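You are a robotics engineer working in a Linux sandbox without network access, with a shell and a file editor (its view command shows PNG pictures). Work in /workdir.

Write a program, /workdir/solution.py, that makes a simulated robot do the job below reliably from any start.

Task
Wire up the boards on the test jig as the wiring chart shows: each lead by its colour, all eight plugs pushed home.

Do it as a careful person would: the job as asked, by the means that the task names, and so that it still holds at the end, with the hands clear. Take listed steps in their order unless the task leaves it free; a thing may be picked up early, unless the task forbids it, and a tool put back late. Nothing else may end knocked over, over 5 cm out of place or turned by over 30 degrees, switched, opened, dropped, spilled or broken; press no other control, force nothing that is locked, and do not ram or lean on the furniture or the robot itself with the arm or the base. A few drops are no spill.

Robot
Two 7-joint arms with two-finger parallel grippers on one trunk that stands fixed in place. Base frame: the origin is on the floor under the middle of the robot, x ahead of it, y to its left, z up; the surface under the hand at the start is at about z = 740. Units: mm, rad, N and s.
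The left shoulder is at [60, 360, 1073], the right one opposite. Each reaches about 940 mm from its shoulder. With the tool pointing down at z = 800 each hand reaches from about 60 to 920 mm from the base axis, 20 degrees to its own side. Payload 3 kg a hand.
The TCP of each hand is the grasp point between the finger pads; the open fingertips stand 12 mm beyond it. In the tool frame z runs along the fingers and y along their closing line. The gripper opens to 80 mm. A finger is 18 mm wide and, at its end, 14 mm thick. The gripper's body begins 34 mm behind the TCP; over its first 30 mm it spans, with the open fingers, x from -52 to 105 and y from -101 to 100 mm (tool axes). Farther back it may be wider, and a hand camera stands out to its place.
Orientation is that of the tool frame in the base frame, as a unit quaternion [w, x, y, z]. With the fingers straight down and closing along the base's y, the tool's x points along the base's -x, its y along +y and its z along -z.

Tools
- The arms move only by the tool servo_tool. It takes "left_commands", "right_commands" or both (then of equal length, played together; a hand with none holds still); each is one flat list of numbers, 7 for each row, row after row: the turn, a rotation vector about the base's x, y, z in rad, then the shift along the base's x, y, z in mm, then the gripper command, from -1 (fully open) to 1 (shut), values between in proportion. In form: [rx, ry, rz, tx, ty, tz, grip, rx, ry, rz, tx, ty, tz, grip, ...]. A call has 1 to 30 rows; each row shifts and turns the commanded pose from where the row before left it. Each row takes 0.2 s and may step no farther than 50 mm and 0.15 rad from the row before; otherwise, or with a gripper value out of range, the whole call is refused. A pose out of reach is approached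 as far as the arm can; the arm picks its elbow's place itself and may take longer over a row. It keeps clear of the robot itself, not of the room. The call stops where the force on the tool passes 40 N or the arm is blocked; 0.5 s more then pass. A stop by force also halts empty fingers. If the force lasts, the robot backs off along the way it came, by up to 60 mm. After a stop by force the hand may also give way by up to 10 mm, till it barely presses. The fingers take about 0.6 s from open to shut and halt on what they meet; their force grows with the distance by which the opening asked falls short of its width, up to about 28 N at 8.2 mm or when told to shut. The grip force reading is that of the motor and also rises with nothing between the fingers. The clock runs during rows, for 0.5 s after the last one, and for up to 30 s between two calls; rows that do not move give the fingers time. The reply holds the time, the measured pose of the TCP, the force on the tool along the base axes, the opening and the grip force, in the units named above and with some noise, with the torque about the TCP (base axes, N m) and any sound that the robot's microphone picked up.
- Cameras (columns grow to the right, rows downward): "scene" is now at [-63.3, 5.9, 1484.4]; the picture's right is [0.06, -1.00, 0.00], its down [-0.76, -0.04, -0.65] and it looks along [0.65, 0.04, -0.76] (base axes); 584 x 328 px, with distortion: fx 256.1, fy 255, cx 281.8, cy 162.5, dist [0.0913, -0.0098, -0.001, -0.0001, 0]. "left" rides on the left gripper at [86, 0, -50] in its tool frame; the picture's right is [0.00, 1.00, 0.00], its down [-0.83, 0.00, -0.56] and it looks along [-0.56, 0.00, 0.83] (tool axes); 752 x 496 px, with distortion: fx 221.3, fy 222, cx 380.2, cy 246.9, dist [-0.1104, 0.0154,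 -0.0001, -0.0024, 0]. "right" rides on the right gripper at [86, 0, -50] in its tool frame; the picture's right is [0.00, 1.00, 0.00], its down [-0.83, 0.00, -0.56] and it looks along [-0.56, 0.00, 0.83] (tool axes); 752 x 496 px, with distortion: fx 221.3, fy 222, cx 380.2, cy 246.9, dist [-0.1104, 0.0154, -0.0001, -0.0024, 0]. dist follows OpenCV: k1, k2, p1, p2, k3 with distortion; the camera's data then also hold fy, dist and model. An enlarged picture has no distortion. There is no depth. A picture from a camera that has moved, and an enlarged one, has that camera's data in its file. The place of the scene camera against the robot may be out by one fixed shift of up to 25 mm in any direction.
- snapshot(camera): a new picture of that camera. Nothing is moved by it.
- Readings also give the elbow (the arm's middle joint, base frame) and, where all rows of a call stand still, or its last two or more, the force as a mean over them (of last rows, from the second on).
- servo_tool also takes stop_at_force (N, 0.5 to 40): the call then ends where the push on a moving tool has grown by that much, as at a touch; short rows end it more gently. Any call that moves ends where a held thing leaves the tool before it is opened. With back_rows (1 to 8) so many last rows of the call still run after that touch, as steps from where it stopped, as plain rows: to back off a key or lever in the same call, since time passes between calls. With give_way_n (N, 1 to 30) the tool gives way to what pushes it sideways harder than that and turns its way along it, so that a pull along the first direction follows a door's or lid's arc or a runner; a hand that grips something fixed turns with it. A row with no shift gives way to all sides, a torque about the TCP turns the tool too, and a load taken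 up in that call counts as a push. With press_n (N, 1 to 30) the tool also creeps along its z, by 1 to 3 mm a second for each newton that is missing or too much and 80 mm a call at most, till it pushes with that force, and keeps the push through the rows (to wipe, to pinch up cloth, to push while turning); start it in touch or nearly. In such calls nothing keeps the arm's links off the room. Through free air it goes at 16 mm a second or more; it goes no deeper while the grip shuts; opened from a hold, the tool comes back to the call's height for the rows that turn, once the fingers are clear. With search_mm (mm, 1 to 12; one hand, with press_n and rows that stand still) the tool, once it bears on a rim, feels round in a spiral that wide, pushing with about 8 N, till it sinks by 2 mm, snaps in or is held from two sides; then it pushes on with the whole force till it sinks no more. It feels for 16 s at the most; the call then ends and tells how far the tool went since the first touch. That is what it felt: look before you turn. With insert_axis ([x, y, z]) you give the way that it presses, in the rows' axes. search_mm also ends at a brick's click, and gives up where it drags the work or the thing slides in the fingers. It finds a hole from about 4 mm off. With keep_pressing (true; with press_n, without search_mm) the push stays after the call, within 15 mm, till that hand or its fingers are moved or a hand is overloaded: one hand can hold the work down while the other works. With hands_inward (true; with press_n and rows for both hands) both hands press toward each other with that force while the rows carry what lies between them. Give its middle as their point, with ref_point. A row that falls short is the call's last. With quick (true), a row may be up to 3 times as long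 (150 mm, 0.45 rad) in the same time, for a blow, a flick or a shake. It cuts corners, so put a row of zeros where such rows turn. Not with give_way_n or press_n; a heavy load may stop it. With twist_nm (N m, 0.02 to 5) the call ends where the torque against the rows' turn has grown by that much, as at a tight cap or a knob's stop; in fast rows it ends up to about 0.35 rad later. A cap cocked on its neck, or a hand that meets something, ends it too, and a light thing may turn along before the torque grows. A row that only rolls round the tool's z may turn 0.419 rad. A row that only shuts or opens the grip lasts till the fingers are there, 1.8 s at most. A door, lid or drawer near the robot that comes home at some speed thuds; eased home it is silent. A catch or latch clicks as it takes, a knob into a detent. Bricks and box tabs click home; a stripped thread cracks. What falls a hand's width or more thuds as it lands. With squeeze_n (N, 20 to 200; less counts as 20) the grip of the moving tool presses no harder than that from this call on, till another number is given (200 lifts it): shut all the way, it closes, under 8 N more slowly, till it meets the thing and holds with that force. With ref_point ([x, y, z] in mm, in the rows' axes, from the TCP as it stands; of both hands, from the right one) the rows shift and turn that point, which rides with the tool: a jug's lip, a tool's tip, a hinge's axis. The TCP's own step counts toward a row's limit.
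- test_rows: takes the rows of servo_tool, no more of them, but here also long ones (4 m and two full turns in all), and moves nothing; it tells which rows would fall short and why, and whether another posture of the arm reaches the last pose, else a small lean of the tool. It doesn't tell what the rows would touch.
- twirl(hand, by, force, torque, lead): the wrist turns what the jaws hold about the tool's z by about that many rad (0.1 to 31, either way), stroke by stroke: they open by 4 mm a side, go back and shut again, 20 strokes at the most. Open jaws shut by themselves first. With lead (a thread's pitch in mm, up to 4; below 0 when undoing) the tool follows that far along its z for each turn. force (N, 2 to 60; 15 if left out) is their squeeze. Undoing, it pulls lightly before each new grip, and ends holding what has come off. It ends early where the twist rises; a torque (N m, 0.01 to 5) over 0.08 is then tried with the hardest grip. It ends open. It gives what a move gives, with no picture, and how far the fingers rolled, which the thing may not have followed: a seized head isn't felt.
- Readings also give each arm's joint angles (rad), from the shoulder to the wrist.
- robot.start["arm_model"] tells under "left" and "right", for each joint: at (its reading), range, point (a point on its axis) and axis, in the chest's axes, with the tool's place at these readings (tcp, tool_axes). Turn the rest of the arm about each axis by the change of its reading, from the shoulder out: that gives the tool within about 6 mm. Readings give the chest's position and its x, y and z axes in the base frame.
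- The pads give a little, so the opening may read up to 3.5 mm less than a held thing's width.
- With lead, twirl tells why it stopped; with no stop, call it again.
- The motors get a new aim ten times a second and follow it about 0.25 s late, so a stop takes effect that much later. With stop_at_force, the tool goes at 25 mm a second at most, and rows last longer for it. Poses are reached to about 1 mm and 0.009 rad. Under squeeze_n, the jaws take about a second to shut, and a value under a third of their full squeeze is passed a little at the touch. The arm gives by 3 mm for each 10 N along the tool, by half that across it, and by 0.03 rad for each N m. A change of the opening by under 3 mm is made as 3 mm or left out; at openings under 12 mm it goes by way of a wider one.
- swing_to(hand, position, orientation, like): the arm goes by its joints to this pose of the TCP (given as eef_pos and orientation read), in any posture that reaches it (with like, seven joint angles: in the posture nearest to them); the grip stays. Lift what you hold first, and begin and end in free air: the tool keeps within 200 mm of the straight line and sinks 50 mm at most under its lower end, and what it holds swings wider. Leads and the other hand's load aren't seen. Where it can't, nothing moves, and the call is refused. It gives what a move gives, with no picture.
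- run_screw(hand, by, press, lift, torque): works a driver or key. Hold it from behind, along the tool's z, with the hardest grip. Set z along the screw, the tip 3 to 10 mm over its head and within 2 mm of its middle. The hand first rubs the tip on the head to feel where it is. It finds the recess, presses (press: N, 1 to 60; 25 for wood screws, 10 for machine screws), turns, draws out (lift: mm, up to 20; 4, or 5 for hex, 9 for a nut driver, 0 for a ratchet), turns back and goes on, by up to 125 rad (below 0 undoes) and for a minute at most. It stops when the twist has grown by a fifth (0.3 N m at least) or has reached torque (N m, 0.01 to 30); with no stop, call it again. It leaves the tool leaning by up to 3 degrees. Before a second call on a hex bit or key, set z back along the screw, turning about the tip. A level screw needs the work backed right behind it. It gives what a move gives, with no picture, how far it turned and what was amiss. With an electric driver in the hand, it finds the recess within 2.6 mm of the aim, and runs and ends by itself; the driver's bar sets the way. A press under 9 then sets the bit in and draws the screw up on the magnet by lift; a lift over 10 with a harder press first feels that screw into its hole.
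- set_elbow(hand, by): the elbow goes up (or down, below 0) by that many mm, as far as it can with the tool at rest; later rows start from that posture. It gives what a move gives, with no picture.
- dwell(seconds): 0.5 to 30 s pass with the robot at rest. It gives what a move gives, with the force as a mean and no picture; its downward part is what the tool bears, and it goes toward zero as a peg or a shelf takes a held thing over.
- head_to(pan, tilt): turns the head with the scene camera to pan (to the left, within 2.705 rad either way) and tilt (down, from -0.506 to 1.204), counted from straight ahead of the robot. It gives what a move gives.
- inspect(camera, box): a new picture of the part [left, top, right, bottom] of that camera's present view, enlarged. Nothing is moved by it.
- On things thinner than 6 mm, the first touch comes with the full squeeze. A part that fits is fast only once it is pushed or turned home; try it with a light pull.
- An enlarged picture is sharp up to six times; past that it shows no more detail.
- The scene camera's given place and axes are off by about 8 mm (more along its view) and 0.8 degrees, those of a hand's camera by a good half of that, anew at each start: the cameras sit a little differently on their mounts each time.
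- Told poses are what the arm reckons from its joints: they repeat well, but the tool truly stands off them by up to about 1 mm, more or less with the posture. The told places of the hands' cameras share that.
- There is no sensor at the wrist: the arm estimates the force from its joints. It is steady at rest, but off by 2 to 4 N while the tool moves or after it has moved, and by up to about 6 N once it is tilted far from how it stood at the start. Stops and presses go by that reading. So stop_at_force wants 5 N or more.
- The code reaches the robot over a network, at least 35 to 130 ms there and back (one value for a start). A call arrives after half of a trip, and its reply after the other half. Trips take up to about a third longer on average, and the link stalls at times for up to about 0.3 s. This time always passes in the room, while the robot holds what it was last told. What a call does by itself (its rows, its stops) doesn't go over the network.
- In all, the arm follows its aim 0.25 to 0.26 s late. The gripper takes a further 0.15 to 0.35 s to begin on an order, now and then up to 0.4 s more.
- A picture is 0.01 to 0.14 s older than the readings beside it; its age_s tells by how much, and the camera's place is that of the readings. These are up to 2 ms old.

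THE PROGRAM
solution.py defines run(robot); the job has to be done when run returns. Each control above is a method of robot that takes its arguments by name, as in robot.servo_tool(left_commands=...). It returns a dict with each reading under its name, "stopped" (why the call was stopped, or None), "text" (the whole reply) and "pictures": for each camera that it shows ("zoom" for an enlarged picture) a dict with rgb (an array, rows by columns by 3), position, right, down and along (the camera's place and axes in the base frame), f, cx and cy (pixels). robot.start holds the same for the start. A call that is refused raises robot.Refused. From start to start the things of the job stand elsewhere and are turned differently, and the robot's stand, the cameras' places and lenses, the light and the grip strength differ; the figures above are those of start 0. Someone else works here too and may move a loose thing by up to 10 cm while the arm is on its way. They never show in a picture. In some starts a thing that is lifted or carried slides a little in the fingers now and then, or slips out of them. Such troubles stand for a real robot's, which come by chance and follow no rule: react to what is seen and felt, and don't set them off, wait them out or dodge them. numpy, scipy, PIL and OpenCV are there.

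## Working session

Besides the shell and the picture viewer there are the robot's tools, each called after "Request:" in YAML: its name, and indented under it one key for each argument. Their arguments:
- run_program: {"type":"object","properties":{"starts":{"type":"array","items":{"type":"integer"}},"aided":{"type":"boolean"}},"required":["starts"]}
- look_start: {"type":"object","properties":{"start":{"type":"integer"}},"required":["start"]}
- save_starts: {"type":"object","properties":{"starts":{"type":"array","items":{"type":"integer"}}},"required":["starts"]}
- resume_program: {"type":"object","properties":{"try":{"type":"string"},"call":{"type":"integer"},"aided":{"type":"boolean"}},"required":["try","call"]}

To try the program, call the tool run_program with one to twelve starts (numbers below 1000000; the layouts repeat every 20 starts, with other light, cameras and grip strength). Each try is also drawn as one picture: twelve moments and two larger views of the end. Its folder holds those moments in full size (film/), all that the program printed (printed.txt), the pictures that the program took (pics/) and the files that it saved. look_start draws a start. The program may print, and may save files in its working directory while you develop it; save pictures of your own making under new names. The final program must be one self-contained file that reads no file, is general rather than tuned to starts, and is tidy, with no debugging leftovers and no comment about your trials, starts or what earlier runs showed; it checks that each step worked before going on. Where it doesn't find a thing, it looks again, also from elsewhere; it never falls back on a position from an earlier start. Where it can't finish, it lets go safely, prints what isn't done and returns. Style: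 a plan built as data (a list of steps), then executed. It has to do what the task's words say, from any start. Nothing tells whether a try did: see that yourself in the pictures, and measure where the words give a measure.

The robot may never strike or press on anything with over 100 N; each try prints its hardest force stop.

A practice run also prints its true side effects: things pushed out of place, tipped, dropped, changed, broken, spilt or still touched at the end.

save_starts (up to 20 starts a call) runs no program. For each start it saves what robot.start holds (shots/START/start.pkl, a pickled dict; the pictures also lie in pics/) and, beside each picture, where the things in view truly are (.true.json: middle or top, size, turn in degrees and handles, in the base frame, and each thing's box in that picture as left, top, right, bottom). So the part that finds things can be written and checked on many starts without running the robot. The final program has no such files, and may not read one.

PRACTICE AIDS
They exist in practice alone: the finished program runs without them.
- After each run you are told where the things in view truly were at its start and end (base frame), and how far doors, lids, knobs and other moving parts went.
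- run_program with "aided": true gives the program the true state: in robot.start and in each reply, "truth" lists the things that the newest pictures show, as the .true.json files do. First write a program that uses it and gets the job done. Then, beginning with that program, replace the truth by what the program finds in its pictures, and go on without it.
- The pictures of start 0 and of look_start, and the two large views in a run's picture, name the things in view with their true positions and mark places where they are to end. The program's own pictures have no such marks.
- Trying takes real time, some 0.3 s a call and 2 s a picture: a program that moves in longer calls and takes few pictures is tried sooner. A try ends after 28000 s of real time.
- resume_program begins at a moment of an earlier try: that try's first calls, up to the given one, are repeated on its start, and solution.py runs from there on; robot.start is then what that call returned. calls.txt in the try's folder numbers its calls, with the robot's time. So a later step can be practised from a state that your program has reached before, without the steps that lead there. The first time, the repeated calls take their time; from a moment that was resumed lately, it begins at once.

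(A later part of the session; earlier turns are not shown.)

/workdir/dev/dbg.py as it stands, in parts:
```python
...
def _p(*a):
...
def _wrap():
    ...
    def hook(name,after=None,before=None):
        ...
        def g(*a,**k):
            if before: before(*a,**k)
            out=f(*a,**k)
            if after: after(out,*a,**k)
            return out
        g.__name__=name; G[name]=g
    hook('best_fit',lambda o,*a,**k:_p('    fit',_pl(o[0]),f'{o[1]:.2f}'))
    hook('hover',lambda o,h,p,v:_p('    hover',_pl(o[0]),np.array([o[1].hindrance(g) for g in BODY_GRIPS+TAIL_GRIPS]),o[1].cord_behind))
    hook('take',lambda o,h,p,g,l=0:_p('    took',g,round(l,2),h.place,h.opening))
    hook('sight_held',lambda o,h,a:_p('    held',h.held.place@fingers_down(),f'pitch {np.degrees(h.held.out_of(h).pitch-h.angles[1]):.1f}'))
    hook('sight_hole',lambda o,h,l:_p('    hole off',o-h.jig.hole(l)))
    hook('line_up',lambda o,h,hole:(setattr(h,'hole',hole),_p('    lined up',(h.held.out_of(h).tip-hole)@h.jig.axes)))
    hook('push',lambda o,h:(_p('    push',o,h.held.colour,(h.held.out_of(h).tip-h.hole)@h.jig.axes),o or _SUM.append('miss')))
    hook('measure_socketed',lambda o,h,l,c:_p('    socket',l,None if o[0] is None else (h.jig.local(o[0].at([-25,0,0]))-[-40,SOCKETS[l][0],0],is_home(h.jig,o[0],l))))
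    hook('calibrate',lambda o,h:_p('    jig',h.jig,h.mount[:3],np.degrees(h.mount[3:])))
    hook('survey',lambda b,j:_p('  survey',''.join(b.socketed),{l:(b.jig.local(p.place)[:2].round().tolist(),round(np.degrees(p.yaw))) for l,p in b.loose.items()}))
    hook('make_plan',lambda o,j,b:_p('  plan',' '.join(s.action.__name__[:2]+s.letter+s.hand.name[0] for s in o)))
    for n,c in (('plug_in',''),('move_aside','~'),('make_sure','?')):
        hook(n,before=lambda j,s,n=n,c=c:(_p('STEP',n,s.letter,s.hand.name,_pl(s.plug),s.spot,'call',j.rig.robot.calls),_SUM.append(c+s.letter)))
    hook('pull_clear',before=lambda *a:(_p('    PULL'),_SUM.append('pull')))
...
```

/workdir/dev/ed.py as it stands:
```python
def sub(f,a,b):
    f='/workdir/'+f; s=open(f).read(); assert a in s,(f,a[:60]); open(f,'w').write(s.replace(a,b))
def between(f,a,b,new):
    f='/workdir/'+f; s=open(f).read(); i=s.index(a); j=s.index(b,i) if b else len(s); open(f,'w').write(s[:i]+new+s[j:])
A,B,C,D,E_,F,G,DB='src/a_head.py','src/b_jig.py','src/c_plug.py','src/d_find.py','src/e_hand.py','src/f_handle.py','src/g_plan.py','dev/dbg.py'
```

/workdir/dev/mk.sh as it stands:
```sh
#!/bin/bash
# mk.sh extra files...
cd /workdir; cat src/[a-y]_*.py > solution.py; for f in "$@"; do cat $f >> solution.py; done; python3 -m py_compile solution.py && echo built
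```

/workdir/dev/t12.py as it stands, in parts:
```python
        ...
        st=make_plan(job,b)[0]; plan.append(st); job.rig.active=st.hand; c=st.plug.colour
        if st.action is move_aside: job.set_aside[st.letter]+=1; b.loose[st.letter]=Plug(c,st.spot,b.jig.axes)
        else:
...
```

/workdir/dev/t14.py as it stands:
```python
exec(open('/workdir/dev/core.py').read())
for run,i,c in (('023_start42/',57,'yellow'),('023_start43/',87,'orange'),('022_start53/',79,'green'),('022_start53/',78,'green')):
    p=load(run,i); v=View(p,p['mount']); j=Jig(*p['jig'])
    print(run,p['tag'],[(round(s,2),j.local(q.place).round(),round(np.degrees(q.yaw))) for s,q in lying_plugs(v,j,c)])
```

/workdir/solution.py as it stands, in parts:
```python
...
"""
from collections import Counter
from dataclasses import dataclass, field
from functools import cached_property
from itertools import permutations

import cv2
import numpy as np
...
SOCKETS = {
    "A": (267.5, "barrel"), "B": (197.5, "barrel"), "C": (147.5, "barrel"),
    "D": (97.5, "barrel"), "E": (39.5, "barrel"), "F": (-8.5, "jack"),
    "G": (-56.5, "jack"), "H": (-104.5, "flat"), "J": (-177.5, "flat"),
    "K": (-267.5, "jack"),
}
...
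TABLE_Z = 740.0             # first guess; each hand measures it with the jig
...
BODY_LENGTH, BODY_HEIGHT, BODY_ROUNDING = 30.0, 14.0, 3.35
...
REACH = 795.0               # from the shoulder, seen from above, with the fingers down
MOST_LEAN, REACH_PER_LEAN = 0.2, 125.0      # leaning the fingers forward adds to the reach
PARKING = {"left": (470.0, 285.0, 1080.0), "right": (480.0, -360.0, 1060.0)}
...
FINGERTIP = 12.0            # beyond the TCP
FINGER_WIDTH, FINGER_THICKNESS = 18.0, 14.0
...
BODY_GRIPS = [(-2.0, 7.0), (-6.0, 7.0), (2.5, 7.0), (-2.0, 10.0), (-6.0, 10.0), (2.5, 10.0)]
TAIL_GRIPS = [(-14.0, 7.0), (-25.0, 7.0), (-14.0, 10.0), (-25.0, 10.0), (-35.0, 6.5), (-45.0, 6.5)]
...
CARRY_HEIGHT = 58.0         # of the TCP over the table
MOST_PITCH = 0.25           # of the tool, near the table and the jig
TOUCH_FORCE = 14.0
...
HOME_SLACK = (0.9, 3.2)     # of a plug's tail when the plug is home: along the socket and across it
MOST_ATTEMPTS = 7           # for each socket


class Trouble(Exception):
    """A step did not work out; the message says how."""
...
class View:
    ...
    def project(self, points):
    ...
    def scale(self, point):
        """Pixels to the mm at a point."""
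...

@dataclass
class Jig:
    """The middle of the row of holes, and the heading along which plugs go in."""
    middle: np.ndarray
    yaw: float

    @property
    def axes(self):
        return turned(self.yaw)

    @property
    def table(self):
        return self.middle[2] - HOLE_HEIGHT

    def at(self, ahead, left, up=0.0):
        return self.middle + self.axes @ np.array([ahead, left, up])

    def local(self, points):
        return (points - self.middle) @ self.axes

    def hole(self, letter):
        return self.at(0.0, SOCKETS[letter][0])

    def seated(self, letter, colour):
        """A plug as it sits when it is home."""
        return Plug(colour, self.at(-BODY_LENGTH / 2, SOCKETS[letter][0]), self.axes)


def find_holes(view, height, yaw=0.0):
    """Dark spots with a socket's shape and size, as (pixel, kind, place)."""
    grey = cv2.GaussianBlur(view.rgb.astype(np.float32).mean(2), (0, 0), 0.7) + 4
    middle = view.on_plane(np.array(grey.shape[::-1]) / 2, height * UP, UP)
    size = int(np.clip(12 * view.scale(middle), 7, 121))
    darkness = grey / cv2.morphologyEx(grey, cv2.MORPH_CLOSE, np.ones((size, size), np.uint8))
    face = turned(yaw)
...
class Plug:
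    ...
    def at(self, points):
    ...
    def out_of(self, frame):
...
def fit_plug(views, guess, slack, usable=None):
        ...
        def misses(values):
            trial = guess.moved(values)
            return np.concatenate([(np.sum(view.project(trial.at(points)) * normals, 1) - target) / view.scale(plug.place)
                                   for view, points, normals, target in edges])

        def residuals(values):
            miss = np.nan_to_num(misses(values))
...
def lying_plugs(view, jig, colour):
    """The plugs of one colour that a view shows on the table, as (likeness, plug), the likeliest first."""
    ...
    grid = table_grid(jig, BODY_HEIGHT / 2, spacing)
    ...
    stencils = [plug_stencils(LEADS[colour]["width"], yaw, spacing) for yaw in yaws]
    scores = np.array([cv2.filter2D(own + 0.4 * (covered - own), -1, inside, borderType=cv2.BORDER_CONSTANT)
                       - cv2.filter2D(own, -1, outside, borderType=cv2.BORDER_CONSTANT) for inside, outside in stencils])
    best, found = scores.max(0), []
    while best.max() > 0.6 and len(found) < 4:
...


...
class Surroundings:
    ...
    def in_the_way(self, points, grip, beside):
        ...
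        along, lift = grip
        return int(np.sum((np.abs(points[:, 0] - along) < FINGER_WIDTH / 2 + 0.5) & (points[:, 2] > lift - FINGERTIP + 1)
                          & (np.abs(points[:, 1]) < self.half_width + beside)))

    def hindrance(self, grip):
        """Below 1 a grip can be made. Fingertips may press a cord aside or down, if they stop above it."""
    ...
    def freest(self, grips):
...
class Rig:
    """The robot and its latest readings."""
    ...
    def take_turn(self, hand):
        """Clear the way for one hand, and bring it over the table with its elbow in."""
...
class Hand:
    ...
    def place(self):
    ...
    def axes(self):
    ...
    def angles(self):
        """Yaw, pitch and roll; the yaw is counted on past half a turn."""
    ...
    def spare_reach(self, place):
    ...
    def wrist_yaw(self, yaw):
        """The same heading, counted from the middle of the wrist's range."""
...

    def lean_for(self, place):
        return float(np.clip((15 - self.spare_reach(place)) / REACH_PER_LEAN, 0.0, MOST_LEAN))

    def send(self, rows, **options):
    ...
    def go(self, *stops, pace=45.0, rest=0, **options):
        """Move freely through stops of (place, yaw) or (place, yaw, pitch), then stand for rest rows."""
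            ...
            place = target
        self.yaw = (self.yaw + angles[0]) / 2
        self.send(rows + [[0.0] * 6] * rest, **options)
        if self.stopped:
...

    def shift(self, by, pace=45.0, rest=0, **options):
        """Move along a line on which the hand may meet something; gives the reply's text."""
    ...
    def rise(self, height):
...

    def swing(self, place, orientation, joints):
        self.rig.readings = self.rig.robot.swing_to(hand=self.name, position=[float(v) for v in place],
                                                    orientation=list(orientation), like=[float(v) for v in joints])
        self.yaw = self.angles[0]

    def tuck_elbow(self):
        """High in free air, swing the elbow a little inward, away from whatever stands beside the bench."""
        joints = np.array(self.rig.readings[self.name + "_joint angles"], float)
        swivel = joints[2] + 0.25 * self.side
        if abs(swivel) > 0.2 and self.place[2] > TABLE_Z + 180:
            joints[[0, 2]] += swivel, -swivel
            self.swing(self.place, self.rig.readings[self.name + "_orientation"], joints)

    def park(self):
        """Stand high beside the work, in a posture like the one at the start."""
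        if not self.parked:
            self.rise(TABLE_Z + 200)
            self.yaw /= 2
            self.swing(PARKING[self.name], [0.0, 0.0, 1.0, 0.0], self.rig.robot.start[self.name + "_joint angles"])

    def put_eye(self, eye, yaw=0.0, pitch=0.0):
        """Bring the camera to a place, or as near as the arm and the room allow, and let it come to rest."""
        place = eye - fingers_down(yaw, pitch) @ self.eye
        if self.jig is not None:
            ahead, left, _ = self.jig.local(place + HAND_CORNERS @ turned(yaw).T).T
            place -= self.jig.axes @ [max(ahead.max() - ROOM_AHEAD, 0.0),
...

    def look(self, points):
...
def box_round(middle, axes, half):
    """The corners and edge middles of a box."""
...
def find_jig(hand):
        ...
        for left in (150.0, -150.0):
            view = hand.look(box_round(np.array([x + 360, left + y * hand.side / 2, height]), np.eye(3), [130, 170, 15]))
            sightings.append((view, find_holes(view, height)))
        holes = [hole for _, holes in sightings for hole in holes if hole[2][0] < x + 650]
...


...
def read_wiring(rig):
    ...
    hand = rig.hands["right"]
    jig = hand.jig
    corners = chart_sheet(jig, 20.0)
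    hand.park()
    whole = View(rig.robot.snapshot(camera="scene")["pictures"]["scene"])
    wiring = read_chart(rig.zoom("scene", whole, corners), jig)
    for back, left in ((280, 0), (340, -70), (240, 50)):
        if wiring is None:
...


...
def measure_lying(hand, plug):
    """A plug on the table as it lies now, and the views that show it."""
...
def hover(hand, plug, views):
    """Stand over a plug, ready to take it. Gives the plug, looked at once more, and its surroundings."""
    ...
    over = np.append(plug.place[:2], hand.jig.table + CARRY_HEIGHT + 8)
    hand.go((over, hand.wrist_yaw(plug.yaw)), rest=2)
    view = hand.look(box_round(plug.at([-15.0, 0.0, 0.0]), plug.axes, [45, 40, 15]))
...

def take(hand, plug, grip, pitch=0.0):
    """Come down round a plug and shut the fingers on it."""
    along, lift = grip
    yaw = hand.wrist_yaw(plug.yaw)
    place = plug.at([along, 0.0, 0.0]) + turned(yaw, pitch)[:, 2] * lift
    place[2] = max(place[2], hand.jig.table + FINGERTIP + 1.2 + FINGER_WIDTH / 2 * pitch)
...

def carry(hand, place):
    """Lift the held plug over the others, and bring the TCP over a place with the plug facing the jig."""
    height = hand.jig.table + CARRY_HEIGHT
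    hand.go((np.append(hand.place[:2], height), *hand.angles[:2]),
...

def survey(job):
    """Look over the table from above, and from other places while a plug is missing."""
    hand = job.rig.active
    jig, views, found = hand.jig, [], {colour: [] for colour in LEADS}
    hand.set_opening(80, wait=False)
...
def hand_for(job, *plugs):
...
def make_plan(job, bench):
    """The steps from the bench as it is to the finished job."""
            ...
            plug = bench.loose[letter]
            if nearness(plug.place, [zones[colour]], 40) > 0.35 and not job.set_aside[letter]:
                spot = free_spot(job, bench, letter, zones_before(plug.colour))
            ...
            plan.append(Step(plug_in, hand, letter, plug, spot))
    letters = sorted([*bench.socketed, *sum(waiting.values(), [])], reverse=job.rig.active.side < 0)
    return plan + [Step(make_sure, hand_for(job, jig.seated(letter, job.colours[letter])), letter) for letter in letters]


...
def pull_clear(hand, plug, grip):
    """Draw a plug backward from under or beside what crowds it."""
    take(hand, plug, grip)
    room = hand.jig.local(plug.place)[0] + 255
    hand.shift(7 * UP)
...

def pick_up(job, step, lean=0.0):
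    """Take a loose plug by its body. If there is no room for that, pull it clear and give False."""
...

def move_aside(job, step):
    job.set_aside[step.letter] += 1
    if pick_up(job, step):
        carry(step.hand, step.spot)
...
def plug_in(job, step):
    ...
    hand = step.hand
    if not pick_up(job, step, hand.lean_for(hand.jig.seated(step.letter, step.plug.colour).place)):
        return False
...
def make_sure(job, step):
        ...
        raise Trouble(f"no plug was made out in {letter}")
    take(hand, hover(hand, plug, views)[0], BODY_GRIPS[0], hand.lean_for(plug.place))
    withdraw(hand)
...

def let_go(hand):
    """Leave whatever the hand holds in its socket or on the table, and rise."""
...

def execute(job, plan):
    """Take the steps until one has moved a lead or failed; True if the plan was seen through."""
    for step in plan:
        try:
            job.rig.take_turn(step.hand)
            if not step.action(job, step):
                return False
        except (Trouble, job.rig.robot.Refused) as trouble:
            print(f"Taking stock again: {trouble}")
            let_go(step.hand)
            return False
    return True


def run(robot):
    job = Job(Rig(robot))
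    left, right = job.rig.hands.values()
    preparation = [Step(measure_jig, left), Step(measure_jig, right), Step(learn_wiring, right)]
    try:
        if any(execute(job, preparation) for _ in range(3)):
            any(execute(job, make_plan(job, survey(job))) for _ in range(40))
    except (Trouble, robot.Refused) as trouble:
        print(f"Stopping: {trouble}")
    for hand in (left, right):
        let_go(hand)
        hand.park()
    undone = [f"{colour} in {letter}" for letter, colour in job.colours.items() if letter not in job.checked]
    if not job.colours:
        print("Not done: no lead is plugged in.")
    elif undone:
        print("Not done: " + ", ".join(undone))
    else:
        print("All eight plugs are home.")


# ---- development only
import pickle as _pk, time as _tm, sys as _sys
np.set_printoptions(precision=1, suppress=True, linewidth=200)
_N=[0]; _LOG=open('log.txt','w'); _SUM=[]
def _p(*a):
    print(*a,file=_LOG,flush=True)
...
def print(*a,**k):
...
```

```bash
cd /workdir/runs && grep -n -B9 -A10 "Taking stock again: the right" 024_start62/log.txt | cut -c1-200; grep -n "socket [A-K] " 024_start52/log.txt | cut -c1-100 | head -9; cd ../dev; python3 slips.py 022 024 | tail -25
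```

```text
90-  plan plHr plCl plAl plDl plEl plGr plKr maKr maJr maHr maGr maEl maDl maCl maAl
91-STEP plug_in H right blue [727.7 -61.3 746.8] y-5 p-2 [689.5 -53.9 747.3] call 124
92-  [pic 40 right look_from_both_sides call 126 t 189.7]
93-  [pic 41 right look_from_both_sides call 128 t 191.4]
94-    fit blue [727.3 -61.  747.1] y-4 p0 0.99
95-  [pic 42 right hover call 130 t 193.6]
96-    hover blue [727.2 -61.  747.1] y-4 p0 [ 0.   0.  33.8  0.   0.  28.2  0.   0.   0.   0.   0.   0. ] False
97-    took (-2.0, 7.0) 0.0 [725.  -60.7 753.4] 20.4
98-  [call 135 right [723.3, -60.0, 774.2] F [-4.1, 1.1, 1.6] open 20.4 ['stopped in row 1 (right hand): the force on the tool changed by as much as was asked; the commanded pose now l'] ]
99:## Taking stock again: the right hand was stopped: stopped in row 1 (right hand): the force on the tool changed by as much as was asked; the commanded pose now lies on the row's line, as far along 
100-  [pic 43 right survey call 143 t 212.6]
101-  [pic 44 right survey call 144 t 212.6]
102-  survey J {'A': ([-170.0, 230.0], -1), 'C': ([-171.0, 158.0], 0), 'D': ([-89.0, 65.0], 18), 'E': ([-67.0, -4.0], 18), 'H': ([-47.0, -115.0], 1), 'G': ([-213.0, -198.0], 24), 'K': ([-149.0, -256.0
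103-  plan plHr plCl plAl plDl plEl plGr plKr maKr maJr maHr maGr maEl maDl maCl maAl
104-STEP plug_in H right blue [702.2 -59.2 746.8] y1 p-1 [689.5 -53.9 747.3] call 144
105-  [pic 45 right look_from_both_sides call 146 t 219.3]
106-  [pic 46 right look_from_both_sides call 148 t 221.0]
107-    fit blue [702.3 -58.8 747.3] y2 p-0 0.98
108-  [pic 47 right hover call 150 t 223.3]
109-    hover blue [702.3 -58.9 747.3] y2 p-0 [0. 0. 0. 0. 0. 0. 0. 0. 0. 0. 0. 0.] False
260:    socket A (array([ 0.2, -0.5,  0.5]), np.True_)
265:    socket C (array([ 0.4, -0.1,  0.1]), np.True_)
270:    socket D (array([0. , 0.3, 1.3]), np.True_)
275:    socket E (array([ 0.2, -0.4,  0.5]), np.True_)
281:    socket G (array([ 0.1, -0.1, -0.1]), np.True_)
286:    socket H (array([-0.1, -0.2,  0.9]), np.True_)
291:    socket J (array([-0.5,  1. , -4.2]), np.False_)
314:    socket K (array([0. , 0.4, 0.1]), np.True_)
319:    socket J (array([ 0.1, -0.3,  0.6]), np.True_)
022_start45 [('C', [0.0, -0.1, 0.7], '5.4')]
022_start53 [('G', [-0.8, 0.1, 2.6], '2.6')]
022_start59 [('J', [-0.6, -0.5, -4.6], '17.1')]
024_start49 [('G', [-0.1, -1.0, -3.6], '2.0'), ('G', [0.2, -0.6, -4.2], '3.6')]
024_start52 [('G', [0.3, 0.5, -1.2], '-10.8'), ('G', [0.2, 0.5, -1.5], '-10.7'), ('J', [0.6, 0.4, 0.6], '5.2')]
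```

```bash
cd /workdir/dev && cp ../solution.py sol_024.py && cat > probe.py <<'EOF'

def run(robot):
    rig=Rig(robot); h=rig.hands['right']
    for z,y in ((779,-50),(756,-20)):
        for lean in (0,0.2,0.3,0.35):
            lo,hi=700,920
            while hi-lo>3:
                x=(lo+hi)/2
                mid=np.array([650,y,z]); 
                rows=[0,0,0,*(mid-h.place),-1, 0,-lean,0,0,0,0,-1, 0,0,0,x-650,0,0,-1]
                t=robot.test_rows(right_commands=[float(v) for v in rows])['text']
                if 'short' in t.split('\n')[0] and 'no row' not in t.lower() and 'none' not in t.lower().split('\n')[0]: hi=x; bad=t
                else: lo=x; good=t
            print(z,y,lean,round(lo),round(np.hypot(lo-60,y+360)))
    print(good[:200]); print(bad[:400])
EOF
./mk.sh dev/probe.py
```

```text
built
```

Request:
run_program:
  starts: [12]

```text
start 12: the program ran to its end; ended at 4 s after 56 calls; force stops 0; side effects: none; picture: runs/025_start12/film.png
truly, at the start (base frame, mm): yellow lead middle [621.0, 193.0, 743.0]; yellow plug middle [680.0, 279.0, 747.0], turned -54.0 degrees; yellow plug middle [722.0, 222.0, 747.0], turned -54.0 degrees; orange lead middle [595.0, 157.0, 744.0]; orange plug middle [700.0, 174.0, 747.0], turned -101.0 degrees; orange plug middle [683.0, 103.0, 747.0], turned -97.0 degrees; blue lead middle [639.0, -71.0, 743.0]; blue plug middle [724.0, -9.0, 747.0], turned -74.0 degrees; blue plug middle [744.0, -78.0, 747.0], turned -74.0 degrees; green lead middle [601.0, -171.0, 743.0]; green plug middle [707.0, -184.0, 747.0], turned -117.0 degrees; green plug middle [675.0, -249.0, 747.0], turned -117.0 degrees
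truly, at the end (base frame, mm): yellow lead middle [621.0, 193.0, 743.0]; yellow plug middle [680.0, 279.0, 747.0], turned -54.0 degrees; yellow plug middle [722.0, 222.0, 747.0], turned -54.0 degrees; orange lead middle [595.0, 157.0, 744.0]; orange plug middle [700.0, 174.0, 747.0], turned -101.0 degrees; orange plug middle [683.0, 103.0, 747.0], turned -97.0 degrees; blue lead middle [639.0, -71.0, 743.0]; blue plug middle [724.0, -9.0, 747.0], turned -74.0 degrees; blue plug middle [744.0, -78.0, 747.0], turned -74.0 degrees; green lead middle [601.0, -171.0, 743.0]; green plug middle [707.0, -184.0, 747.0], turned -117.0 degrees; green plug middle [675.0, -249.0, 747.0], turned -117.0 degrees
779 -50 0 803 805
779 -50 0.2 839 839
779 -50 0.3 855 853
779 -50 0.35 862 859
756 -20 0 786 802
756 -20 0.2 822 834
756 -20 0.3 838 849
756 -20 0.35 843 853
every row is in reach
right hand would fall short: row 3 (row 3: the arm is stretched; short by 3.0 mm and 0.0 rad; no clear posture reaches the last pose from here)
```

```bash
cd /workdir/dev && cat > e11.py <<'EOF'
exec(open('ed.py').read())
sub(A,"MOST_LEAN, REACH_PER_LEAN = 0.2, 125.0 ","MOST_LEAN, REACH_PER_LEAN = 0.26, 160.0")
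sub(A,"MOST_PITCH = 0.25 ","MOST_PITCH = 0.28 ")
sub(A,"MOST_ATTEMPTS = 7           # for each socket\n","MOST_ATTEMPTS = 8           # for each socket\nMOST_PLANS = 50\n")
sub(A,"from collections import Counter\n","from collections import Counter\nfrom contextlib import suppress\n")
# hand
sub(E_,'''        self.yaw = (self.yaw + angles[0]) / 2
''','''        self.yaw = (self.yaw + angles[0]) / 2       # within half a turn of wherever the move ends
''')
between(E_,"    def swing(self","    def put_eye(",'''    def swing(self, place, orientation, joints):
        """Go by the joints to a pose, in a posture near the given one, if there is a way."""
        with suppress(self.rig.robot.Refused):
            self.rig.readings = self.rig.robot.swing_to(hand=self.name, position=[float(v) for v in place],
                                                        orientation=list(orientation), like=[float(v) for v in joints])

    def tuck_elbow(self):
        """High in free air, swing the elbow a little inward, away from whatever stands beside the bench."""
        joints = np.array(self.rig.readings[self.name + "_joint angles"], float)
        swivel = joints[2] + 0.25 * self.side
        if abs(swivel) > 0.2 and self.place[2] > TABLE_Z + 180:
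            joints[[0, 2]] += swivel, -swivel
            self.swing(self.place, self.rig.readings[self.name + "_orientation"], joints)

    def park(self):
        """Stand high beside the work, out of the other hand's way."""
        if self.parked:
            return
        self.rise(TABLE_Z + 200)
        self.swing(PARKING[self.name], [0.0, 0.0, 1.0, 0.0], self.rig.robot.start[self.name + "_joint angles"])
        if not self.parked:
            self.go((np.array(PARKING[self.name]), 0.0))
        self.yaw = 0.0

''')
sub(E_,'''    def lean_for(self, place):
        return float(np.clip((15 - self.spare_reach(place)) / REACH_PER_LEAN, 0.0, MOST_LEAN))
''','''    def lean_for(self, *places):
        """How far the fingers have to lean forward to reach all the places."""
        return float(np.clip((15 - self.spare_reach(np.array(places)).min()) / REACH_PER_LEAN, 0.0, MOST_LEAN))
''')
# handling
sub(F,"    hand.go((over, hand.wrist_yaw(plug.yaw)), rest=2)","    hand.go((over, hand.wrist_yaw(plug.yaw), hand.lean_for(over)), rest=2)")
sub(F,'''def take(hand, plug, grip, pitch=0.0):
    """Come down round a plug and shut the fingers on it."""
    along, lift = grip
    yaw = hand.wrist_yaw(plug.yaw)
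''','''def take(hand, plug, grip, goal):
    """Come down round a plug and shut the fingers on it, leaning them as far as the way to its goal needs."""
    along, lift = grip
    yaw, pitch = hand.wrist_yaw(plug.yaw), hand.lean_for(plug.place, goal)
''')
sub(F,'''def carry(hand, place):
    """Lift the held plug over the others, and bring the TCP over a place with the plug facing the jig."""
''','''def back_off(hand, gap):
    """Bring the held plug's tip at least some way back from the sockets."""
    overhang = hand.jig.local(hand.held.out_of(hand).tip)[0] + gap
    if overhang > 0:
        hand.shift(-overhang * hand.jig.axes[:, 0], stop_at_force=TOUCH_FORCE)


def carry(hand, place):
    """Lift the held plug over the others, and bring the TCP over a place with the plug facing the jig."""
    back_off(hand, 8.0)
''')
sub(F,'''    jig = hand.jig
    overhang = jig.local(hand.held.out_of(hand).tip)[0] + 30
    if overhang > 0:
        hand.shift(-overhang * jig.axes[:, 0], stop_at_force=TOUCH_FORCE)
    drop = min(hand.held.out_of(hand).place[2] - BODY_HEIGHT / 2, hand.place[2] - FINGERTIP - 1) - jig.table
''','''    back_off(hand, 30.0)
    drop = min(hand.held.out_of(hand).place[2] - BODY_HEIGHT / 2, hand.place[2] - FINGERTIP - 1) - hand.jig.table
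''')
# plan
between(G,"@dataclass\nclass Job:","def survey(",'''@dataclass
class Bench:
    """What a survey found: the plugs in sockets and those on the table, by the socket they belong in."""
    jig: Jig
    socketed: dict
    loose: dict
    clutter: dict           # for each colour, points of the table that its lead covers


@dataclass
class Job:
    """What is to be done and how far it has got."""
    rig: Rig
    colours: dict = field(default_factory=dict)         # the colour that belongs in each socket
    bench: Bench = None
    checked: set = field(default_factory=set)           # sockets whose plug was seen home since a lead last moved
    attempts: Counter = field(default_factory=Counter)
    set_aside: set = field(default_factory=set)

    def sockets_of(self, colour):
        return [letter for letter in SOCKETS if self.colours.get(letter) == colour]


@dataclass
class Step:
    """An action for one hand. It gives False if it has moved a lead, so that the bench needs a new survey."""
    action: Callable
    hand: Hand
    letter: str = None
    plug: Plug = None
    spot: np.ndarray = None     # where the plug may be laid aside


''')
sub(A,"from itertools import permutations\n","from itertools import permutations\nfrom typing import Callable\n")
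sub(G,"and not job.set_aside[letter]:","and letter not in job.set_aside:")
sub(G,"    job.set_aside[step.letter] += 1\n    if pick_up(job, step):","    job.set_aside.add(step.letter)\n    if pick_up(job, step, step.spot):")
sub(G,"    take(hand, plug, grip)\n    room","    take(hand, plug, grip, plug.place)\n    room")
between(G,"def pick_up(","def move_aside(",'''def pick_up(job, step, goal):
    """Take a loose plug by its body; False if it was only pulled clear.

    Where there is no room beside it, pulling it clear and pushing in beside it are tried by turns.
    Pulling goes first unless it would hook a cord.
    """
    job.attempts[step.letter] += 1
    job.checked.clear()
    plug, around = hover(step.hand, *measure_lying(step.hand, step.plug))
    grip = around.freest(BODY_GRIPS)
    if around.hindrance(grip) >= 1 and (job.attempts[step.letter] + around.cord_behind) % 2:
        pull_clear(step.hand, plug, around.freest(TAIL_GRIPS))
        return False
    take(step.hand, plug, grip, goal)
    return True


''')
sub(G,"if not pick_up(job, step, hand.lean_for(hand.jig.seated(step.letter, step.plug.colour).place)):","if not pick_up(job, step, hand.jig.seated(step.letter, step.plug.colour).place):")
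sub(G,"BODY_GRIPS[0], hand.lean_for(plug.place))","BODY_GRIPS[0], plug.place)")
sub(G,'''def let_go(hand):''','''def take_stock(job, step):
    job.bench = survey(job, step.hand)
    return True


def let_go(hand):''')
sub(G,'''def survey(job):
    """Look over the table from above, and from other places while a plug is missing."""
    hand = job.rig.active
''','''def survey(job, hand):
    """Look over the table from above, and from other places while a plug is missing."""
''')
between(G,"def execute(",None,'''def execute(job, plan):
    """Take the steps until one has moved a lead or failed; True if the plan was seen through."""
    for step in plan:
        try:
            job.rig.take_turn(step.hand)
            if not step.action(job, step):
                return False
        except (Trouble, job.rig.robot.Refused, ValueError, cv2.error) as trouble:
            print(f"Taking stock again: {trouble}")
            let_go(job.rig.active)
            return False
    return True


def wire_up(job):
    left, right = job.rig.hands.values()
    preparation = [Step(measure_jig, left), Step(measure_jig, right), Step(learn_wiring, right)]
    if not any(execute(job, preparation) for _ in range(3)):
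        raise Trouble("the jig or its chart was not made out")
    for _ in range(MOST_PLANS):
        if execute(job, [Step(take_stock, job.rig.active)]) and execute(job, make_plan(job, job.bench)):
            return


def report(job):
    undone = [f"{colour} in {letter}" for letter, colour in job.colours.items() if letter not in job.checked]
    if not job.colours:
        print("Not done: no lead is plugged in.")
    elif undone:
        print("Not done, or not seen to be home: " + ", ".join(undone))
    else:
        print("All eight plugs are home.")


def run(robot):
    job = Job(Rig(robot))
    try:
        wire_up(job)
    except Exception as trouble:
        print(f"Stopping: {trouble}")
    for hand in job.rig.hands.values():
        with suppress(Trouble, robot.Refused):
            let_go(hand)
            hand.park()
    report(job)
''')
sub(DB,"lambda o,h,p,g,l=0:_p('    took',g,round(l,2),h.place,h.opening)","lambda o,h,p,g,l:_p('    took',g,round(h.angles[1],2),h.place,h.opening)")
sub(DB,"hook('survey',lambda b,j:","hook('survey',lambda b,j,h:")
sub('dev/t12.py',"job.set_aside[st.letter]+=1","job.set_aside.add(st.letter)")
EOF
python3 e11.py; ./mk.sh dev/dbg.py; python3 -m pyflakes ../solution.py 2>&1 | head; python3 t12.py | tr '\n' ';'; awk 'length>120{print FILENAME": "FNR": "length}' ../src/*.py
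```

```text
built
python3.13: No module named pyflakes
0 8 ~G J H G K E D C A;1 8 ~G J H G K C A D E;2 8 ~G J H C A D E G K;3 8 ~G J H G K E D C A;4 8 ~G J H C A D E K G;5 8 ~G J H G K ~D C A E D;6 8 ~G ~K H J G K E D C A;7 8 ~G J H G K E D C A;8 8 ~G J H D E C A G K;9 8 ~G J H G K E D C A;10 8 ~G J H G K E D C A;11 8 ~G J H G K ~C E D C A;12 8 J H G K E D C A;13 8 ~G J H K G E D C A;14 8 ~G J H G K E D C A;15 8 ~G J H K G E D C A;16 8 ~G ~K J H G K ~A ~C E D C A;17 8 D E C A ~G J H G K;18 8 ~G J H G K E D C A;19 8 D E C A ~G J H G K;../src/c_plug.py: 148: 122
../src/d_find.py: 27: 121
../src/d_find.py: 76: 121
../src/e_hand.py: 187: 121
../src/g_plan.py: 175: 121
```

```bash
cd /workdir/dev && cat > e12.py <<'EOF'
exec(open('ed.py').read())
sub(C,'''            return np.concatenate([(np.sum(view.project(trial.at(points)) * normals, 1) - target) / view.scale(plug.place)
                                   for view, points, normals, target in edges])
''','''            return np.concatenate([
                (np.sum(view.project(trial.at(points)) * normals, 1) - target) / view.scale(plug.place)
                for view, points, normals, target in edges])
''')
sub(D,'''    scores = np.array([cv2.filter2D(own + 0.4 * (covered - own), -1, inside, borderType=cv2.BORDER_CONSTANT)
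                       - cv2.filter2D(own, -1, outside, borderType=cv2.BORDER_CONSTANT) for inside, outside in stencils])
''','''    weigh = partial(cv2.filter2D, ddepth=-1, borderType=cv2.BORDER_CONSTANT)
    scores = np.array([weigh(own + 0.4 * (covered - own), kernel=inside) - weigh(own, kernel=outside)
                       for inside, outside in stencils])
''')
sub(A,"from functools import cached_property","from functools import cached_property, partial")
sub(D,'''        return int(np.sum((np.abs(points[:, 0] - along) < FINGER_WIDTH / 2 + 0.5) & (points[:, 2] > lift - FINGERTIP + 1)
                          & (np.abs(points[:, 1]) < self.half_width + beside)))
''','''        x, y, z = points.T
        return int(np.sum((np.abs(x - along) < FINGER_WIDTH / 2 + 0.5) & (np.abs(y) < self.half_width + beside)
                          & (z > lift - FINGERTIP + 1)))
''')
sub(E_,'''            view = hand.look(box_round(np.array([x + 360, left + y * hand.side / 2, height]), np.eye(3), [130, 170, 15]))
''','''            middle = np.array([x + 360, left + y * hand.side / 2, height])
            view = hand.look(box_round(middle, np.eye(3), [130, 170, 15]))
''')
sub(G,'''    letters = sorted([*bench.socketed, *sum(waiting.values(), [])], reverse=job.rig.active.side < 0)
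    return plan + [Step(make_sure, hand_for(job, jig.seated(letter, job.colours[letter])), letter) for letter in letters]
''','''    for letter in sorted([*bench.socketed, *sum(waiting.values(), [])], reverse=job.rig.active.side < 0):
        plan.append(Step(make_sure, hand_for(job, jig.seated(letter, job.colours[letter])), letter))
    return plan
''')
EOF
python3 e12.py; ./mk.sh; python3 - <<'EOF'
import re,ast
s=open('/workdir/solution.py').read(); t=ast.parse(s)
names=set()
for n in ast.walk(t):
    if isinstance(n,(ast.FunctionDef,ast.ClassDef)): names.add(n.name)
    elif isinstance(n,ast.Name) and isinstance(n.ctx,ast.Store): names.add(n.id)
    elif isinstance(n,ast.alias): names.add((n.asname or n.name))
    elif isinstance(n,ast.Attribute) and isinstance(n.ctx,ast.Store): names.add(n.attr)
print([n for n in names if len(re.findall(r'\b'+n+r'\b',s))<2], len(s.split('\n')), max(map(len,s.split('\n'))))
EOF
python3 t14.py; ./mk.sh dev/dbg.py
```

```text
built
[] 1347 120
023_start42/ survey [(np.float32(1.84), array([-23., 262., -25.]), 17)]
023_start43/ survey [(np.float32(1.72), array([-23.,  45., -25.]), 7)]
022_start53/ survey [(np.float32(1.5), array([ -52., -264.,  -25.]), -47)]
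022_start53/ survey []
built
```

Request:
run_program:
  starts: [72,73,76,86,79,55,65,64]

```text
start 72: the program ran to its end; ended at 430 s after 298 calls; force stops 0; side effects: none; picture: runs/026_start72/film.png
truly, at the start (base frame, mm): yellow lead middle [621.0, 193.0, 743.0]; yellow plug middle [680.0, 279.0, 747.0], turned -54.0 degrees; yellow plug middle [722.0, 222.0, 747.0], turned -54.0 degrees; orange lead middle [595.0, 157.0, 744.0]; orange plug middle [700.0, 174.0, 747.0], turned -101.0 degrees; orange plug middle [683.0, 103.0, 747.0], turned -97.0 degrees; blue lead middle [639.0, -71.0, 743.0]; blue plug middle [724.0, -9.0, 747.0], turned -74.0 degrees; blue plug middle [744.0, -78.0, 747.0], turned -74.0 degrees; green lead middle [601.0, -171.0, 743.0]; green plug middle [707.0, -184.0, 747.0], turned -117.0 degrees; green plug middle [675.0, -249.0, 747.0], turned -117.0 degrees
truly, at the end (base frame, mm): yellow lead middle [689.0, 263.0, 758.0]; yellow plug middle [785.0, 324.0, 772.0], turned -90.0 degrees; yellow plug middle [784.0, 204.0, 772.0], turned -90.0 degrees; orange lead middle [687.0, 125.0, 758.0]; orange plug middle [785.0, 154.0, 772.0], turned -90.0 degrees; orange plug middle [785.0, 96.0, 772.0], turned -90.0 degrees; blue lead middle [687.0, -85.0, 757.0]; blue plug middle [784.0, -48.0, 772.0], turned -90.0 degrees; blue plug middle [784.0, -121.0, 772.0], turned -90.0 degrees; green lead middle [701.0, -105.0, 763.0]; green plug middle [787.0, 0.0, 772.0], turned -90.0 degrees; green plug middle [787.0, -211.0, 772.0], turned -91.0 degrees; cloth middle [699.0, -526.0, 760.0], its own corners [[607.0, -492.0, 753.0], [644.0, -540.0, 741.0], [755.0, -621.0, 743.0], [700.0, -452.0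, 741.0]], 23% lying open
All eight plugs are home.
J H G (green plug sits askew in fingers) G K E D C A ?A ?C ?D ?E ?G ?H ?J ?K | t 427.1 pics 93 elbow 366.1

start 73: the program ran to its end; ended at 517 s after 319 calls; force stops 0; side effects: none; picture: runs/026_start73/film.png
truly, at the start (base frame, mm): yellow lead middle [519.0, 208.0, 743.0]; yellow plug middle [624.0, 220.0, 747.0], turned -103.0 degrees; yellow plug middle [607.0, 150.0, 747.0], turned -103.0 degrees; orange lead middle [613.0, 51.0, 743.0]; orange plug middle [691.0, 121.0, 747.0], turned -68.0 degrees; orange plug middle [719.0, 54.0, 747.0], turned -68.0 degrees; blue lead middle [577.0, 15.0, 745.0]; blue plug middle [674.0, -20.0, 747.0], turned -132.0 degrees; blue plug middle [629.0, -78.0, 747.0], turned -129.0 degrees; green lead middle [645.0, -263.0, 743.0]; green plug middle [709.0, -177.0, 747.0], turned -56.0 degrees; green plug middle [749.0, -237.0, 747.0], turned -56.0 degrees
truly, at the end (base frame, mm): yellow lead middle [689.0, 212.0, 758.0]; yellow plug middle [785.0, 274.0, 772.0], turned -90.0 degrees; yellow plug middle [784.0, 153.0, 772.0], turned -89.0 degrees; orange lead middle [687.0, 74.0, 757.0]; orange plug middle [785.0, 103.0, 772.0], turned -90.0 degrees; orange plug middle [785.0, 45.0, 772.0], turned -90.0 degrees; blue lead middle [687.0, -135.0, 758.0]; blue plug middle [784.0, -99.0, 773.0], turned -90.0 degrees; blue plug middle [784.0, -171.0, 772.0], turned -90.0 degrees; green lead middle [702.0, -156.0, 761.0]; green plug middle [787.0, -51.0, 772.0], turned -90.0 degrees; green plug middle [787.0, -261.0, 772.0], turned -90.0 degrees; cloth middle [699.0, -576.0, 760.0], its own corners [[607.0, -542.0, 753.0], [643.0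, -591.0, 741.0], [755.0, -672.0, 743.0], [699.0, -502.0, 741.0]], 23% lying open
All eight plugs are home.
~G J ~K H G K E D C A ?A ?C ?D ?E ?G ?H ?J ?K | t 514.0 pics 97 elbow 373.2

start 76: the program ran to its end; ended at 566 s after 355 calls; force stops 0; side effects: none; picture: runs/026_start76/film.png
truly, at the start (base frame, mm): yellow lead middle [471.0, 123.0, 743.0]; yellow plug middle [575.0, 139.0, 747.0], turned -101.0 degrees; yellow plug middle [562.0, 73.0, 747.0], turned -97.0 degrees; orange lead middle [593.0, 115.0, 744.0]; orange plug middle [677.0, 190.0, 747.0], turned -104.0 degrees; orange plug middle [660.0, 120.0, 747.0], turned -102.0 degrees; blue lead middle [596.0, 7.0, 743.0]; blue plug middle [700.0, -9.0, 747.0], turned -119.0 degrees; blue plug middle [665.0, -72.0, 747.0], turned -119.0 degrees; green lead middle [547.0, -131.0, 743.0]; green plug middle [654.0, -132.0, 747.0], turned -110.0 degrees; green plug middle [630.0, -200.0, 747.0], turned -110.0 degrees; cloth middle [649.0, -576.0, 760.0], its own corners [[557.0, -542.0, 753.0], [594.0, -590.0, 741.0], [705.0, -671.0, 743.0], [650.0, -502.0, 741.0]], 23% lying open
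truly, at the end (base frame, mm): yellow lead middle [639.0, 214.0, 758.0]; yellow plug middle [735.0, 274.0, 772.0], turned -90.0 degrees; yellow plug middle [735.0, 154.0, 772.0], turned -90.0 degrees; orange lead middle [674.0, 17.0, 759.0]; orange plug middle [735.0, 104.0, 772.0], turned -90.0 degrees; orange plug middle [735.0, 46.0, 772.0], turned -90.0 degrees; blue lead middle [637.0, -135.0, 758.0]; blue plug middle [734.0, -98.0, 773.0], turned -90.0 degrees; blue plug middle [734.0, -171.0, 772.0], turned -90.0 degrees; green lead middle [651.0, -155.0, 763.0]; green plug middle [737.0, -50.0, 772.0], turned -90.0 degrees; green plug middle [737.0, -261.0, 772.0], turned -91.0 degrees; cloth middle [649.0, -576.0, 760.0], its own corners [[557.0, -542.0, 753.0], [594.0, -590.0, 741.0], [705.0, -671.0, 743.0], [650.0, -502.0, 741.0]], 23% lying open
All eight plugs are home.
~G ~K J H G K ~A pull ~C E D A C ?A ?C ?D ?E ?G ?H ?J ?K | t 563.9 pics 107 elbow 373.9

start 86: the program ran to its end; ended at 1499 s after 843 calls; force stops 1, the hardest at 40 N; side effects: none; picture: runs/026_start86/film.png
truly, at the start (base frame, mm): yellow lead middle [506.0, 266.0, 743.0]; yellow plug middle [610.0, 281.0, 747.0], turned -102.0 degrees; yellow plug middle [595.0, 210.0, 747.0], turned -102.0 degrees; orange lead middle [492.0, 70.0, 743.0]; orange plug middle [570.0, 140.0, 747.0], turned -68.0 degrees; orange plug middle [598.0, 74.0, 747.0], turned -68.0 degrees; blue lead middle [494.0, -91.0, 743.0]; blue plug middle [583.0, -79.0, 747.0], turned -89.0 degrees; blue plug middle [584.0, -151.0, 747.0], turned -89.0 degrees; green lead middle [404.0, -122.0, 742.0]; green plug middle [504.0, -83.0, 747.0], turned -88.0 degrees; green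 plug middle [506.0, -155.0, 747.0], turned -88.0 degrees
truly, at the end (base frame, mm): yellow lead middle [589.0, 213.0, 758.0]; yellow plug middle [684.0, 274.0, 772.0], turned -90.0 degrees; yellow plug middle [685.0, 154.0, 772.0], turned -90.0 degrees; orange lead middle [587.0, 76.0, 758.0]; orange plug middle [684.0, 104.0, 773.0], turned -90.0 degrees; orange plug middle [685.0, 46.0, 772.0], turned -90.0 degrees; blue lead middle [596.0, -110.0, 758.0]; blue plug middle [684.0, -98.0, 772.0], turned -90.0 degrees; blue plug middle [684.0, -171.0, 772.0], turned -90.0 degrees; green lead middle [602.0, -156.0, 759.0]; green plug middle [687.0, -51.0, 772.0], turned -89.0 degrees; green plug middle [687.0, -261.0, 772.0], turned -90.0 degrees; cloth middle [599.0, -576.0, 760.0], its own corners [[507.0, -542.0, 753.0], [544.0, -590.0, 741.0], [655.0, -671.0, 743.0], [600.0, -502.0, 741.0]], 23% lying open
Not done, or not seen to be home: green in K
~G ~K H miss J G K E D C A ?A ?C ?D ?E ?G ?H POP ?K POP ?K POP ?K POP ?K POP ?K POP ?K POP ?K ?J POP ?K ?J POP ?K ?J POP ?K ?J POP miss ?K ?J POP ?K ?J POP ?K ?J POP ?K ?J ?H POP ?K ?J ?H POP ?K ?J ?H ?G ?E ?D ?C ?A | t 1497.0 pics 245 elbow 357.2

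start 79: the program ran to its end; ended at 436 s after 298 calls; force stops 0; side effects: none; picture: runs/026_start79/film.png
truly, at the start (base frame, mm): yellow lead middle [535.0, 153.0, 743.0]; yellow plug middle [600.0, 235.0, 747.0], turned -58.0 degrees; yellow plug middle [638.0, 174.0, 747.0], turned -58.0 degrees; orange lead middle [464.0, 30.0, 743.0]; orange plug middle [560.0, 74.0, 747.0], turned -86.0 degrees; orange plug middle [565.0, 2.0, 747.0], turned -86.0 degrees; blue lead middle [547.0, -41.0, 743.0]; blue plug middle [650.0, -8.0, 747.0], turned -97.0 degrees; blue plug middle [642.0, -80.0, 747.0], turned -97.0 degrees; green lead middle [498.0, -172.0, 743.0]; green plug middle [605.0, -178.0, 747.0], turned -113.0 degrees; green plug middle [577.0, -245.0, 747.0], turned -113.0 degrees
truly, at the end (base frame, mm): yellow lead middle [589.0, 213.0, 758.0]; yellow plug middle [684.0, 274.0, 772.0], turned -90.0 degrees; yellow plug middle [684.0, 154.0, 773.0], turned -90.0 degrees; orange lead middle [587.0, 77.0, 758.0]; orange plug middle [685.0, 104.0, 772.0], turned -90.0 degrees; orange plug middle [685.0, 46.0, 772.0], turned -90.0 degrees; blue lead middle [588.0, -143.0, 757.0]; blue plug middle [684.0, -98.0, 772.0], turned -90.0 degrees; blue plug middle [684.0, -171.0, 772.0], turned -90.0 degrees; green lead middle [601.0, -156.0, 763.0]; green plug middle [687.0, -50.0, 772.0], turned -90.0 degrees; green plug middle [687.0, -261.0, 772.0], turned -90.0 degrees; cloth middle [599.0, -576.0, 760.0], its own corners [[507.0, -542.0, 753.0], [544.0, -590.0, 741.0], [655.0, -671.0, 743.0], [600.0, -502.0, 741.0]], 23% lying open
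All eight plugs are home.
D E C A ~G J H G K ?K ?J ?H ?G ?E ?D ?C ?A | t 433.3 pics 92 elbow 375.0

start 55: the program ran to its end; ended at 476 s after 317 calls; force stops 0; side effects: none; picture: runs/026_start55/film.png
truly, at the start (base frame, mm): yellow lead middle [533.0, 265.0, 743.0]; yellow plug middle [636.0, 288.0, 747.0], turned -97.0 degrees; yellow plug middle [627.0, 217.0, 747.0], turned -97.0 degrees; orange lead middle [473.0, 112.0, 743.0]; orange plug middle [577.0, 96.0, 747.0], turned -119.0 degrees; orange plug middle [543.0, 33.0, 747.0], turned -119.0 degrees; blue lead middle [467.0, -50.0, 743.0]; blue plug middle [569.0, -23.0, 747.0], turned -96.0 degrees; blue plug middle [562.0, -95.0, 747.0], turned -95.0 degrees; green lead middle [516.0, -194.0, 743.0]; green plug middle [610.0, -143.0, 747.0], turned -81.0 degrees; green plug middle [621.0, -214.0, 747.0], turned -81.0 degrees; wiring chart middle [899.0, 34.0, 873.0], turned -92.0 degrees; cloth middle [599.0, -576.0, 760.0], its own corners [[507.0, -542.0, 753.0], [544.0, -590.0, 741.0], [655.0, -671.0, 743.0], [600.0, -502.0, 741.0]], 23% lying open
truly, at the end (base frame, mm): yellow lead middle [589.0, 213.0, 758.0]; yellow plug middle [684.0, 274.0, 772.0], turned -90.0 degrees; yellow plug middle [685.0, 154.0, 772.0], turned -90.0 degrees; orange lead middle [587.0, 75.0, 758.0]; orange plug middle [685.0, 104.0, 772.0], turned -90.0 degrees; orange plug middle [684.0, 46.0, 773.0], turned -90.0 degrees; blue lead middle [587.0, -135.0, 757.0]; blue plug middle [684.0, -98.0, 772.0], turned -90.0 degrees; blue plug middle [684.0, -171.0, 772.0], turned -90.0 degrees; green lead middle [602.0, -156.0, 761.0]; green plug middle [687.0, -50.0, 772.0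], turned -90.0 degrees; green plug middle [687.0, -261.0, 772.0], turned -90.0 degrees; cloth middle [599.0, -576.0, 760.0], its own corners [[507.0, -542.0, 753.0], [544.0, -590.0, 741.0], [655.0, -671.0, 743.0], [600.0, -502.0, 741.0]], 23% lying open
All eight plugs are home.
~G ~K J H G K E D C A ?A ?C ?D ?E ?G ?H ?J ?K | t 473.3 pics 97 elbow 352.1

start 65: the program ran to its end; ended at 555 s after 347 calls; force stops 0; side effects: none; picture: runs/026_start65/film.png
truly, at the start (base frame, mm): yellow lead middle [367.0, 228.0, 743.0]; yellow plug middle [467.0, 263.0, 747.0], turned -90.0 degrees; yellow plug middle [465.0, 191.0, 747.0], turned -91.0 degrees; orange lead middle [448.0, 201.0, 743.0]; orange plug middle [553.0, 195.0, 747.0], turned -113.0 degrees; orange plug middle [525.0, 129.0, 747.0], turned -113.0 degrees; blue lead middle [423.0, 42.0, 743.0]; blue plug middle [528.0, 41.0, 747.0], turned -111.0 degrees; blue plug middle [503.0, -26.0, 747.0], turned -111.0 degrees; green lead middle [408.0, -163.0, 743.0]; green plug middle [514.0, -146.0, 747.0], turned -101.0 degrees; green plug middle [500.0, -217.0, 747.0], turned -101.0 degrees; wiring chart middle [853.0, 65.0, 873.0], turned -88.0 degrees; cloth middle [549.0, -526.0, 760.0], its own corners [[457.0, -492.0, 753.0], [494.0, -541.0, 741.0], [605.0, -621.0, 743.0], [550.0, -452.0, 741.0]], 23% lying open
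truly, at the end (base frame, mm): yellow lead middle [539.0, 263.0, 760.0]; yellow plug middle [634.0, 324.0, 772.0], turned -90.0 degrees; yellow plug middle [634.0, 204.0, 773.0], turned -91.0 degrees; orange lead middle [537.0, 127.0, 758.0]; orange plug middle [634.0, 154.0, 773.0], turned -92.0 degrees; orange plug middle [634.0, 96.0, 772.0], turned -90.0 degrees; blue lead middle [537.0, -85.0, 758.0]; blue plug middle [634.0, -48.0, 773.0], turned -90.0 degrees; blue plug middle [634.0, -121.0, 772.0], turned -90.0 degrees; green lead middle [551.0, -105.0, 763.0]; green plug middle [637.0, 0.0, 772.0], turned -90.0 degrees; green plug middle [637.0, -211.0, 772.0], turned -90.0 degrees; cloth middle [549.0, -526.0, 760.0], its own corners [[457.0, -492.0, 753.0], [494.0, -541.0, 741.0], [605.0, -621.0, 743.0], [550.0, -452.0, 741.0]], 23% lying open
All eight plugs are home.
~G J H G K ~D C E D A ?A ?C POP ?A ?C ?D ?E ?G ?H ?J ?K | t 552.5 pics 106 elbow 371.2

start 64: the program ran to its end; ended at 498 s after 322 calls; force stops 0; side effects: none; picture: runs/026_start64/film.png
truly, at the start (base frame, mm): yellow lead middle [387.0, 217.0, 743.0]; yellow plug middle [460.0, 292.0, 747.0], turned -64.0 degrees; yellow plug middle [492.0, 228.0, 747.0], turned -64.0 degrees; orange lead middle [438.0, 65.0, 743.0]; orange plug middle [532.0, 113.0, 747.0], turned -83.0 degrees; orange plug middle [541.0, 41.0, 747.0], turned -83.0 degrees; blue lead middle [443.0, -41.0, 743.0]; blue plug middle [537.0, 1.0, 747.0], turned -82.0 degrees; blue plug middle [546.0, -70.0, 747.0], turned -82.0 degrees; green lead middle [293.0, -94.0, 741.0]; green plug middle [399.0, -81.0, 747.0], turned -102.0 degrees; green plug middle [384.0, -152.0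, 747.0], turned -102.0 degrees; wiring chart middle [801.0, 38.0, 873.0], turned -91.0 degrees; cloth middle [499.0, -526.0, 760.0], its own corners [[407.0, -492.0, 753.0], [443.0, -541.0, 741.0], [555.0, -622.0, 743.0], [499.0, -452.0, 741.0]], 23% lying open
truly, at the end (base frame, mm): yellow lead middle [489.0, 263.0, 757.0]; yellow plug middle [585.0, 323.0, 772.0], turned -90.0 degrees; yellow plug middle [585.0, 204.0, 772.0], turned -90.0 degrees; orange lead middle [487.0, 124.0, 759.0]; orange plug middle [585.0, 153.0, 772.0], turned -90.0 degrees; orange plug middle [584.0, 95.0, 773.0], turned -89.0 degrees; blue lead middle [487.0, -79.0, 757.0]; blue plug middle [584.0, -48.0, 772.0], turned -90.0 degrees; blue plug middle [584.0, -122.0, 772.0], turned -90.0 degrees; green lead middle [501.0, -107.0, 763.0]; green plug middle [587.0, -1.0, 772.0], turned -90.0 degrees; green plug middle [587.0, -211.0, 772.0], turned -90.0 degrees; cloth middle [499.0, -526.0, 760.0], its own corners [[407.0, -492.0, 753.0], [443.0, -541.0, 741.0], [555.0, -622.0, 743.0], [499.0, -452.0, 741.0]], 23% lying open
All eight plugs are home.
~G J H pull H C A D E K G ?K ?J ?H ?G ?E ?D ?C ?A | t 495.9 pics 97 elbow 357.0
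```

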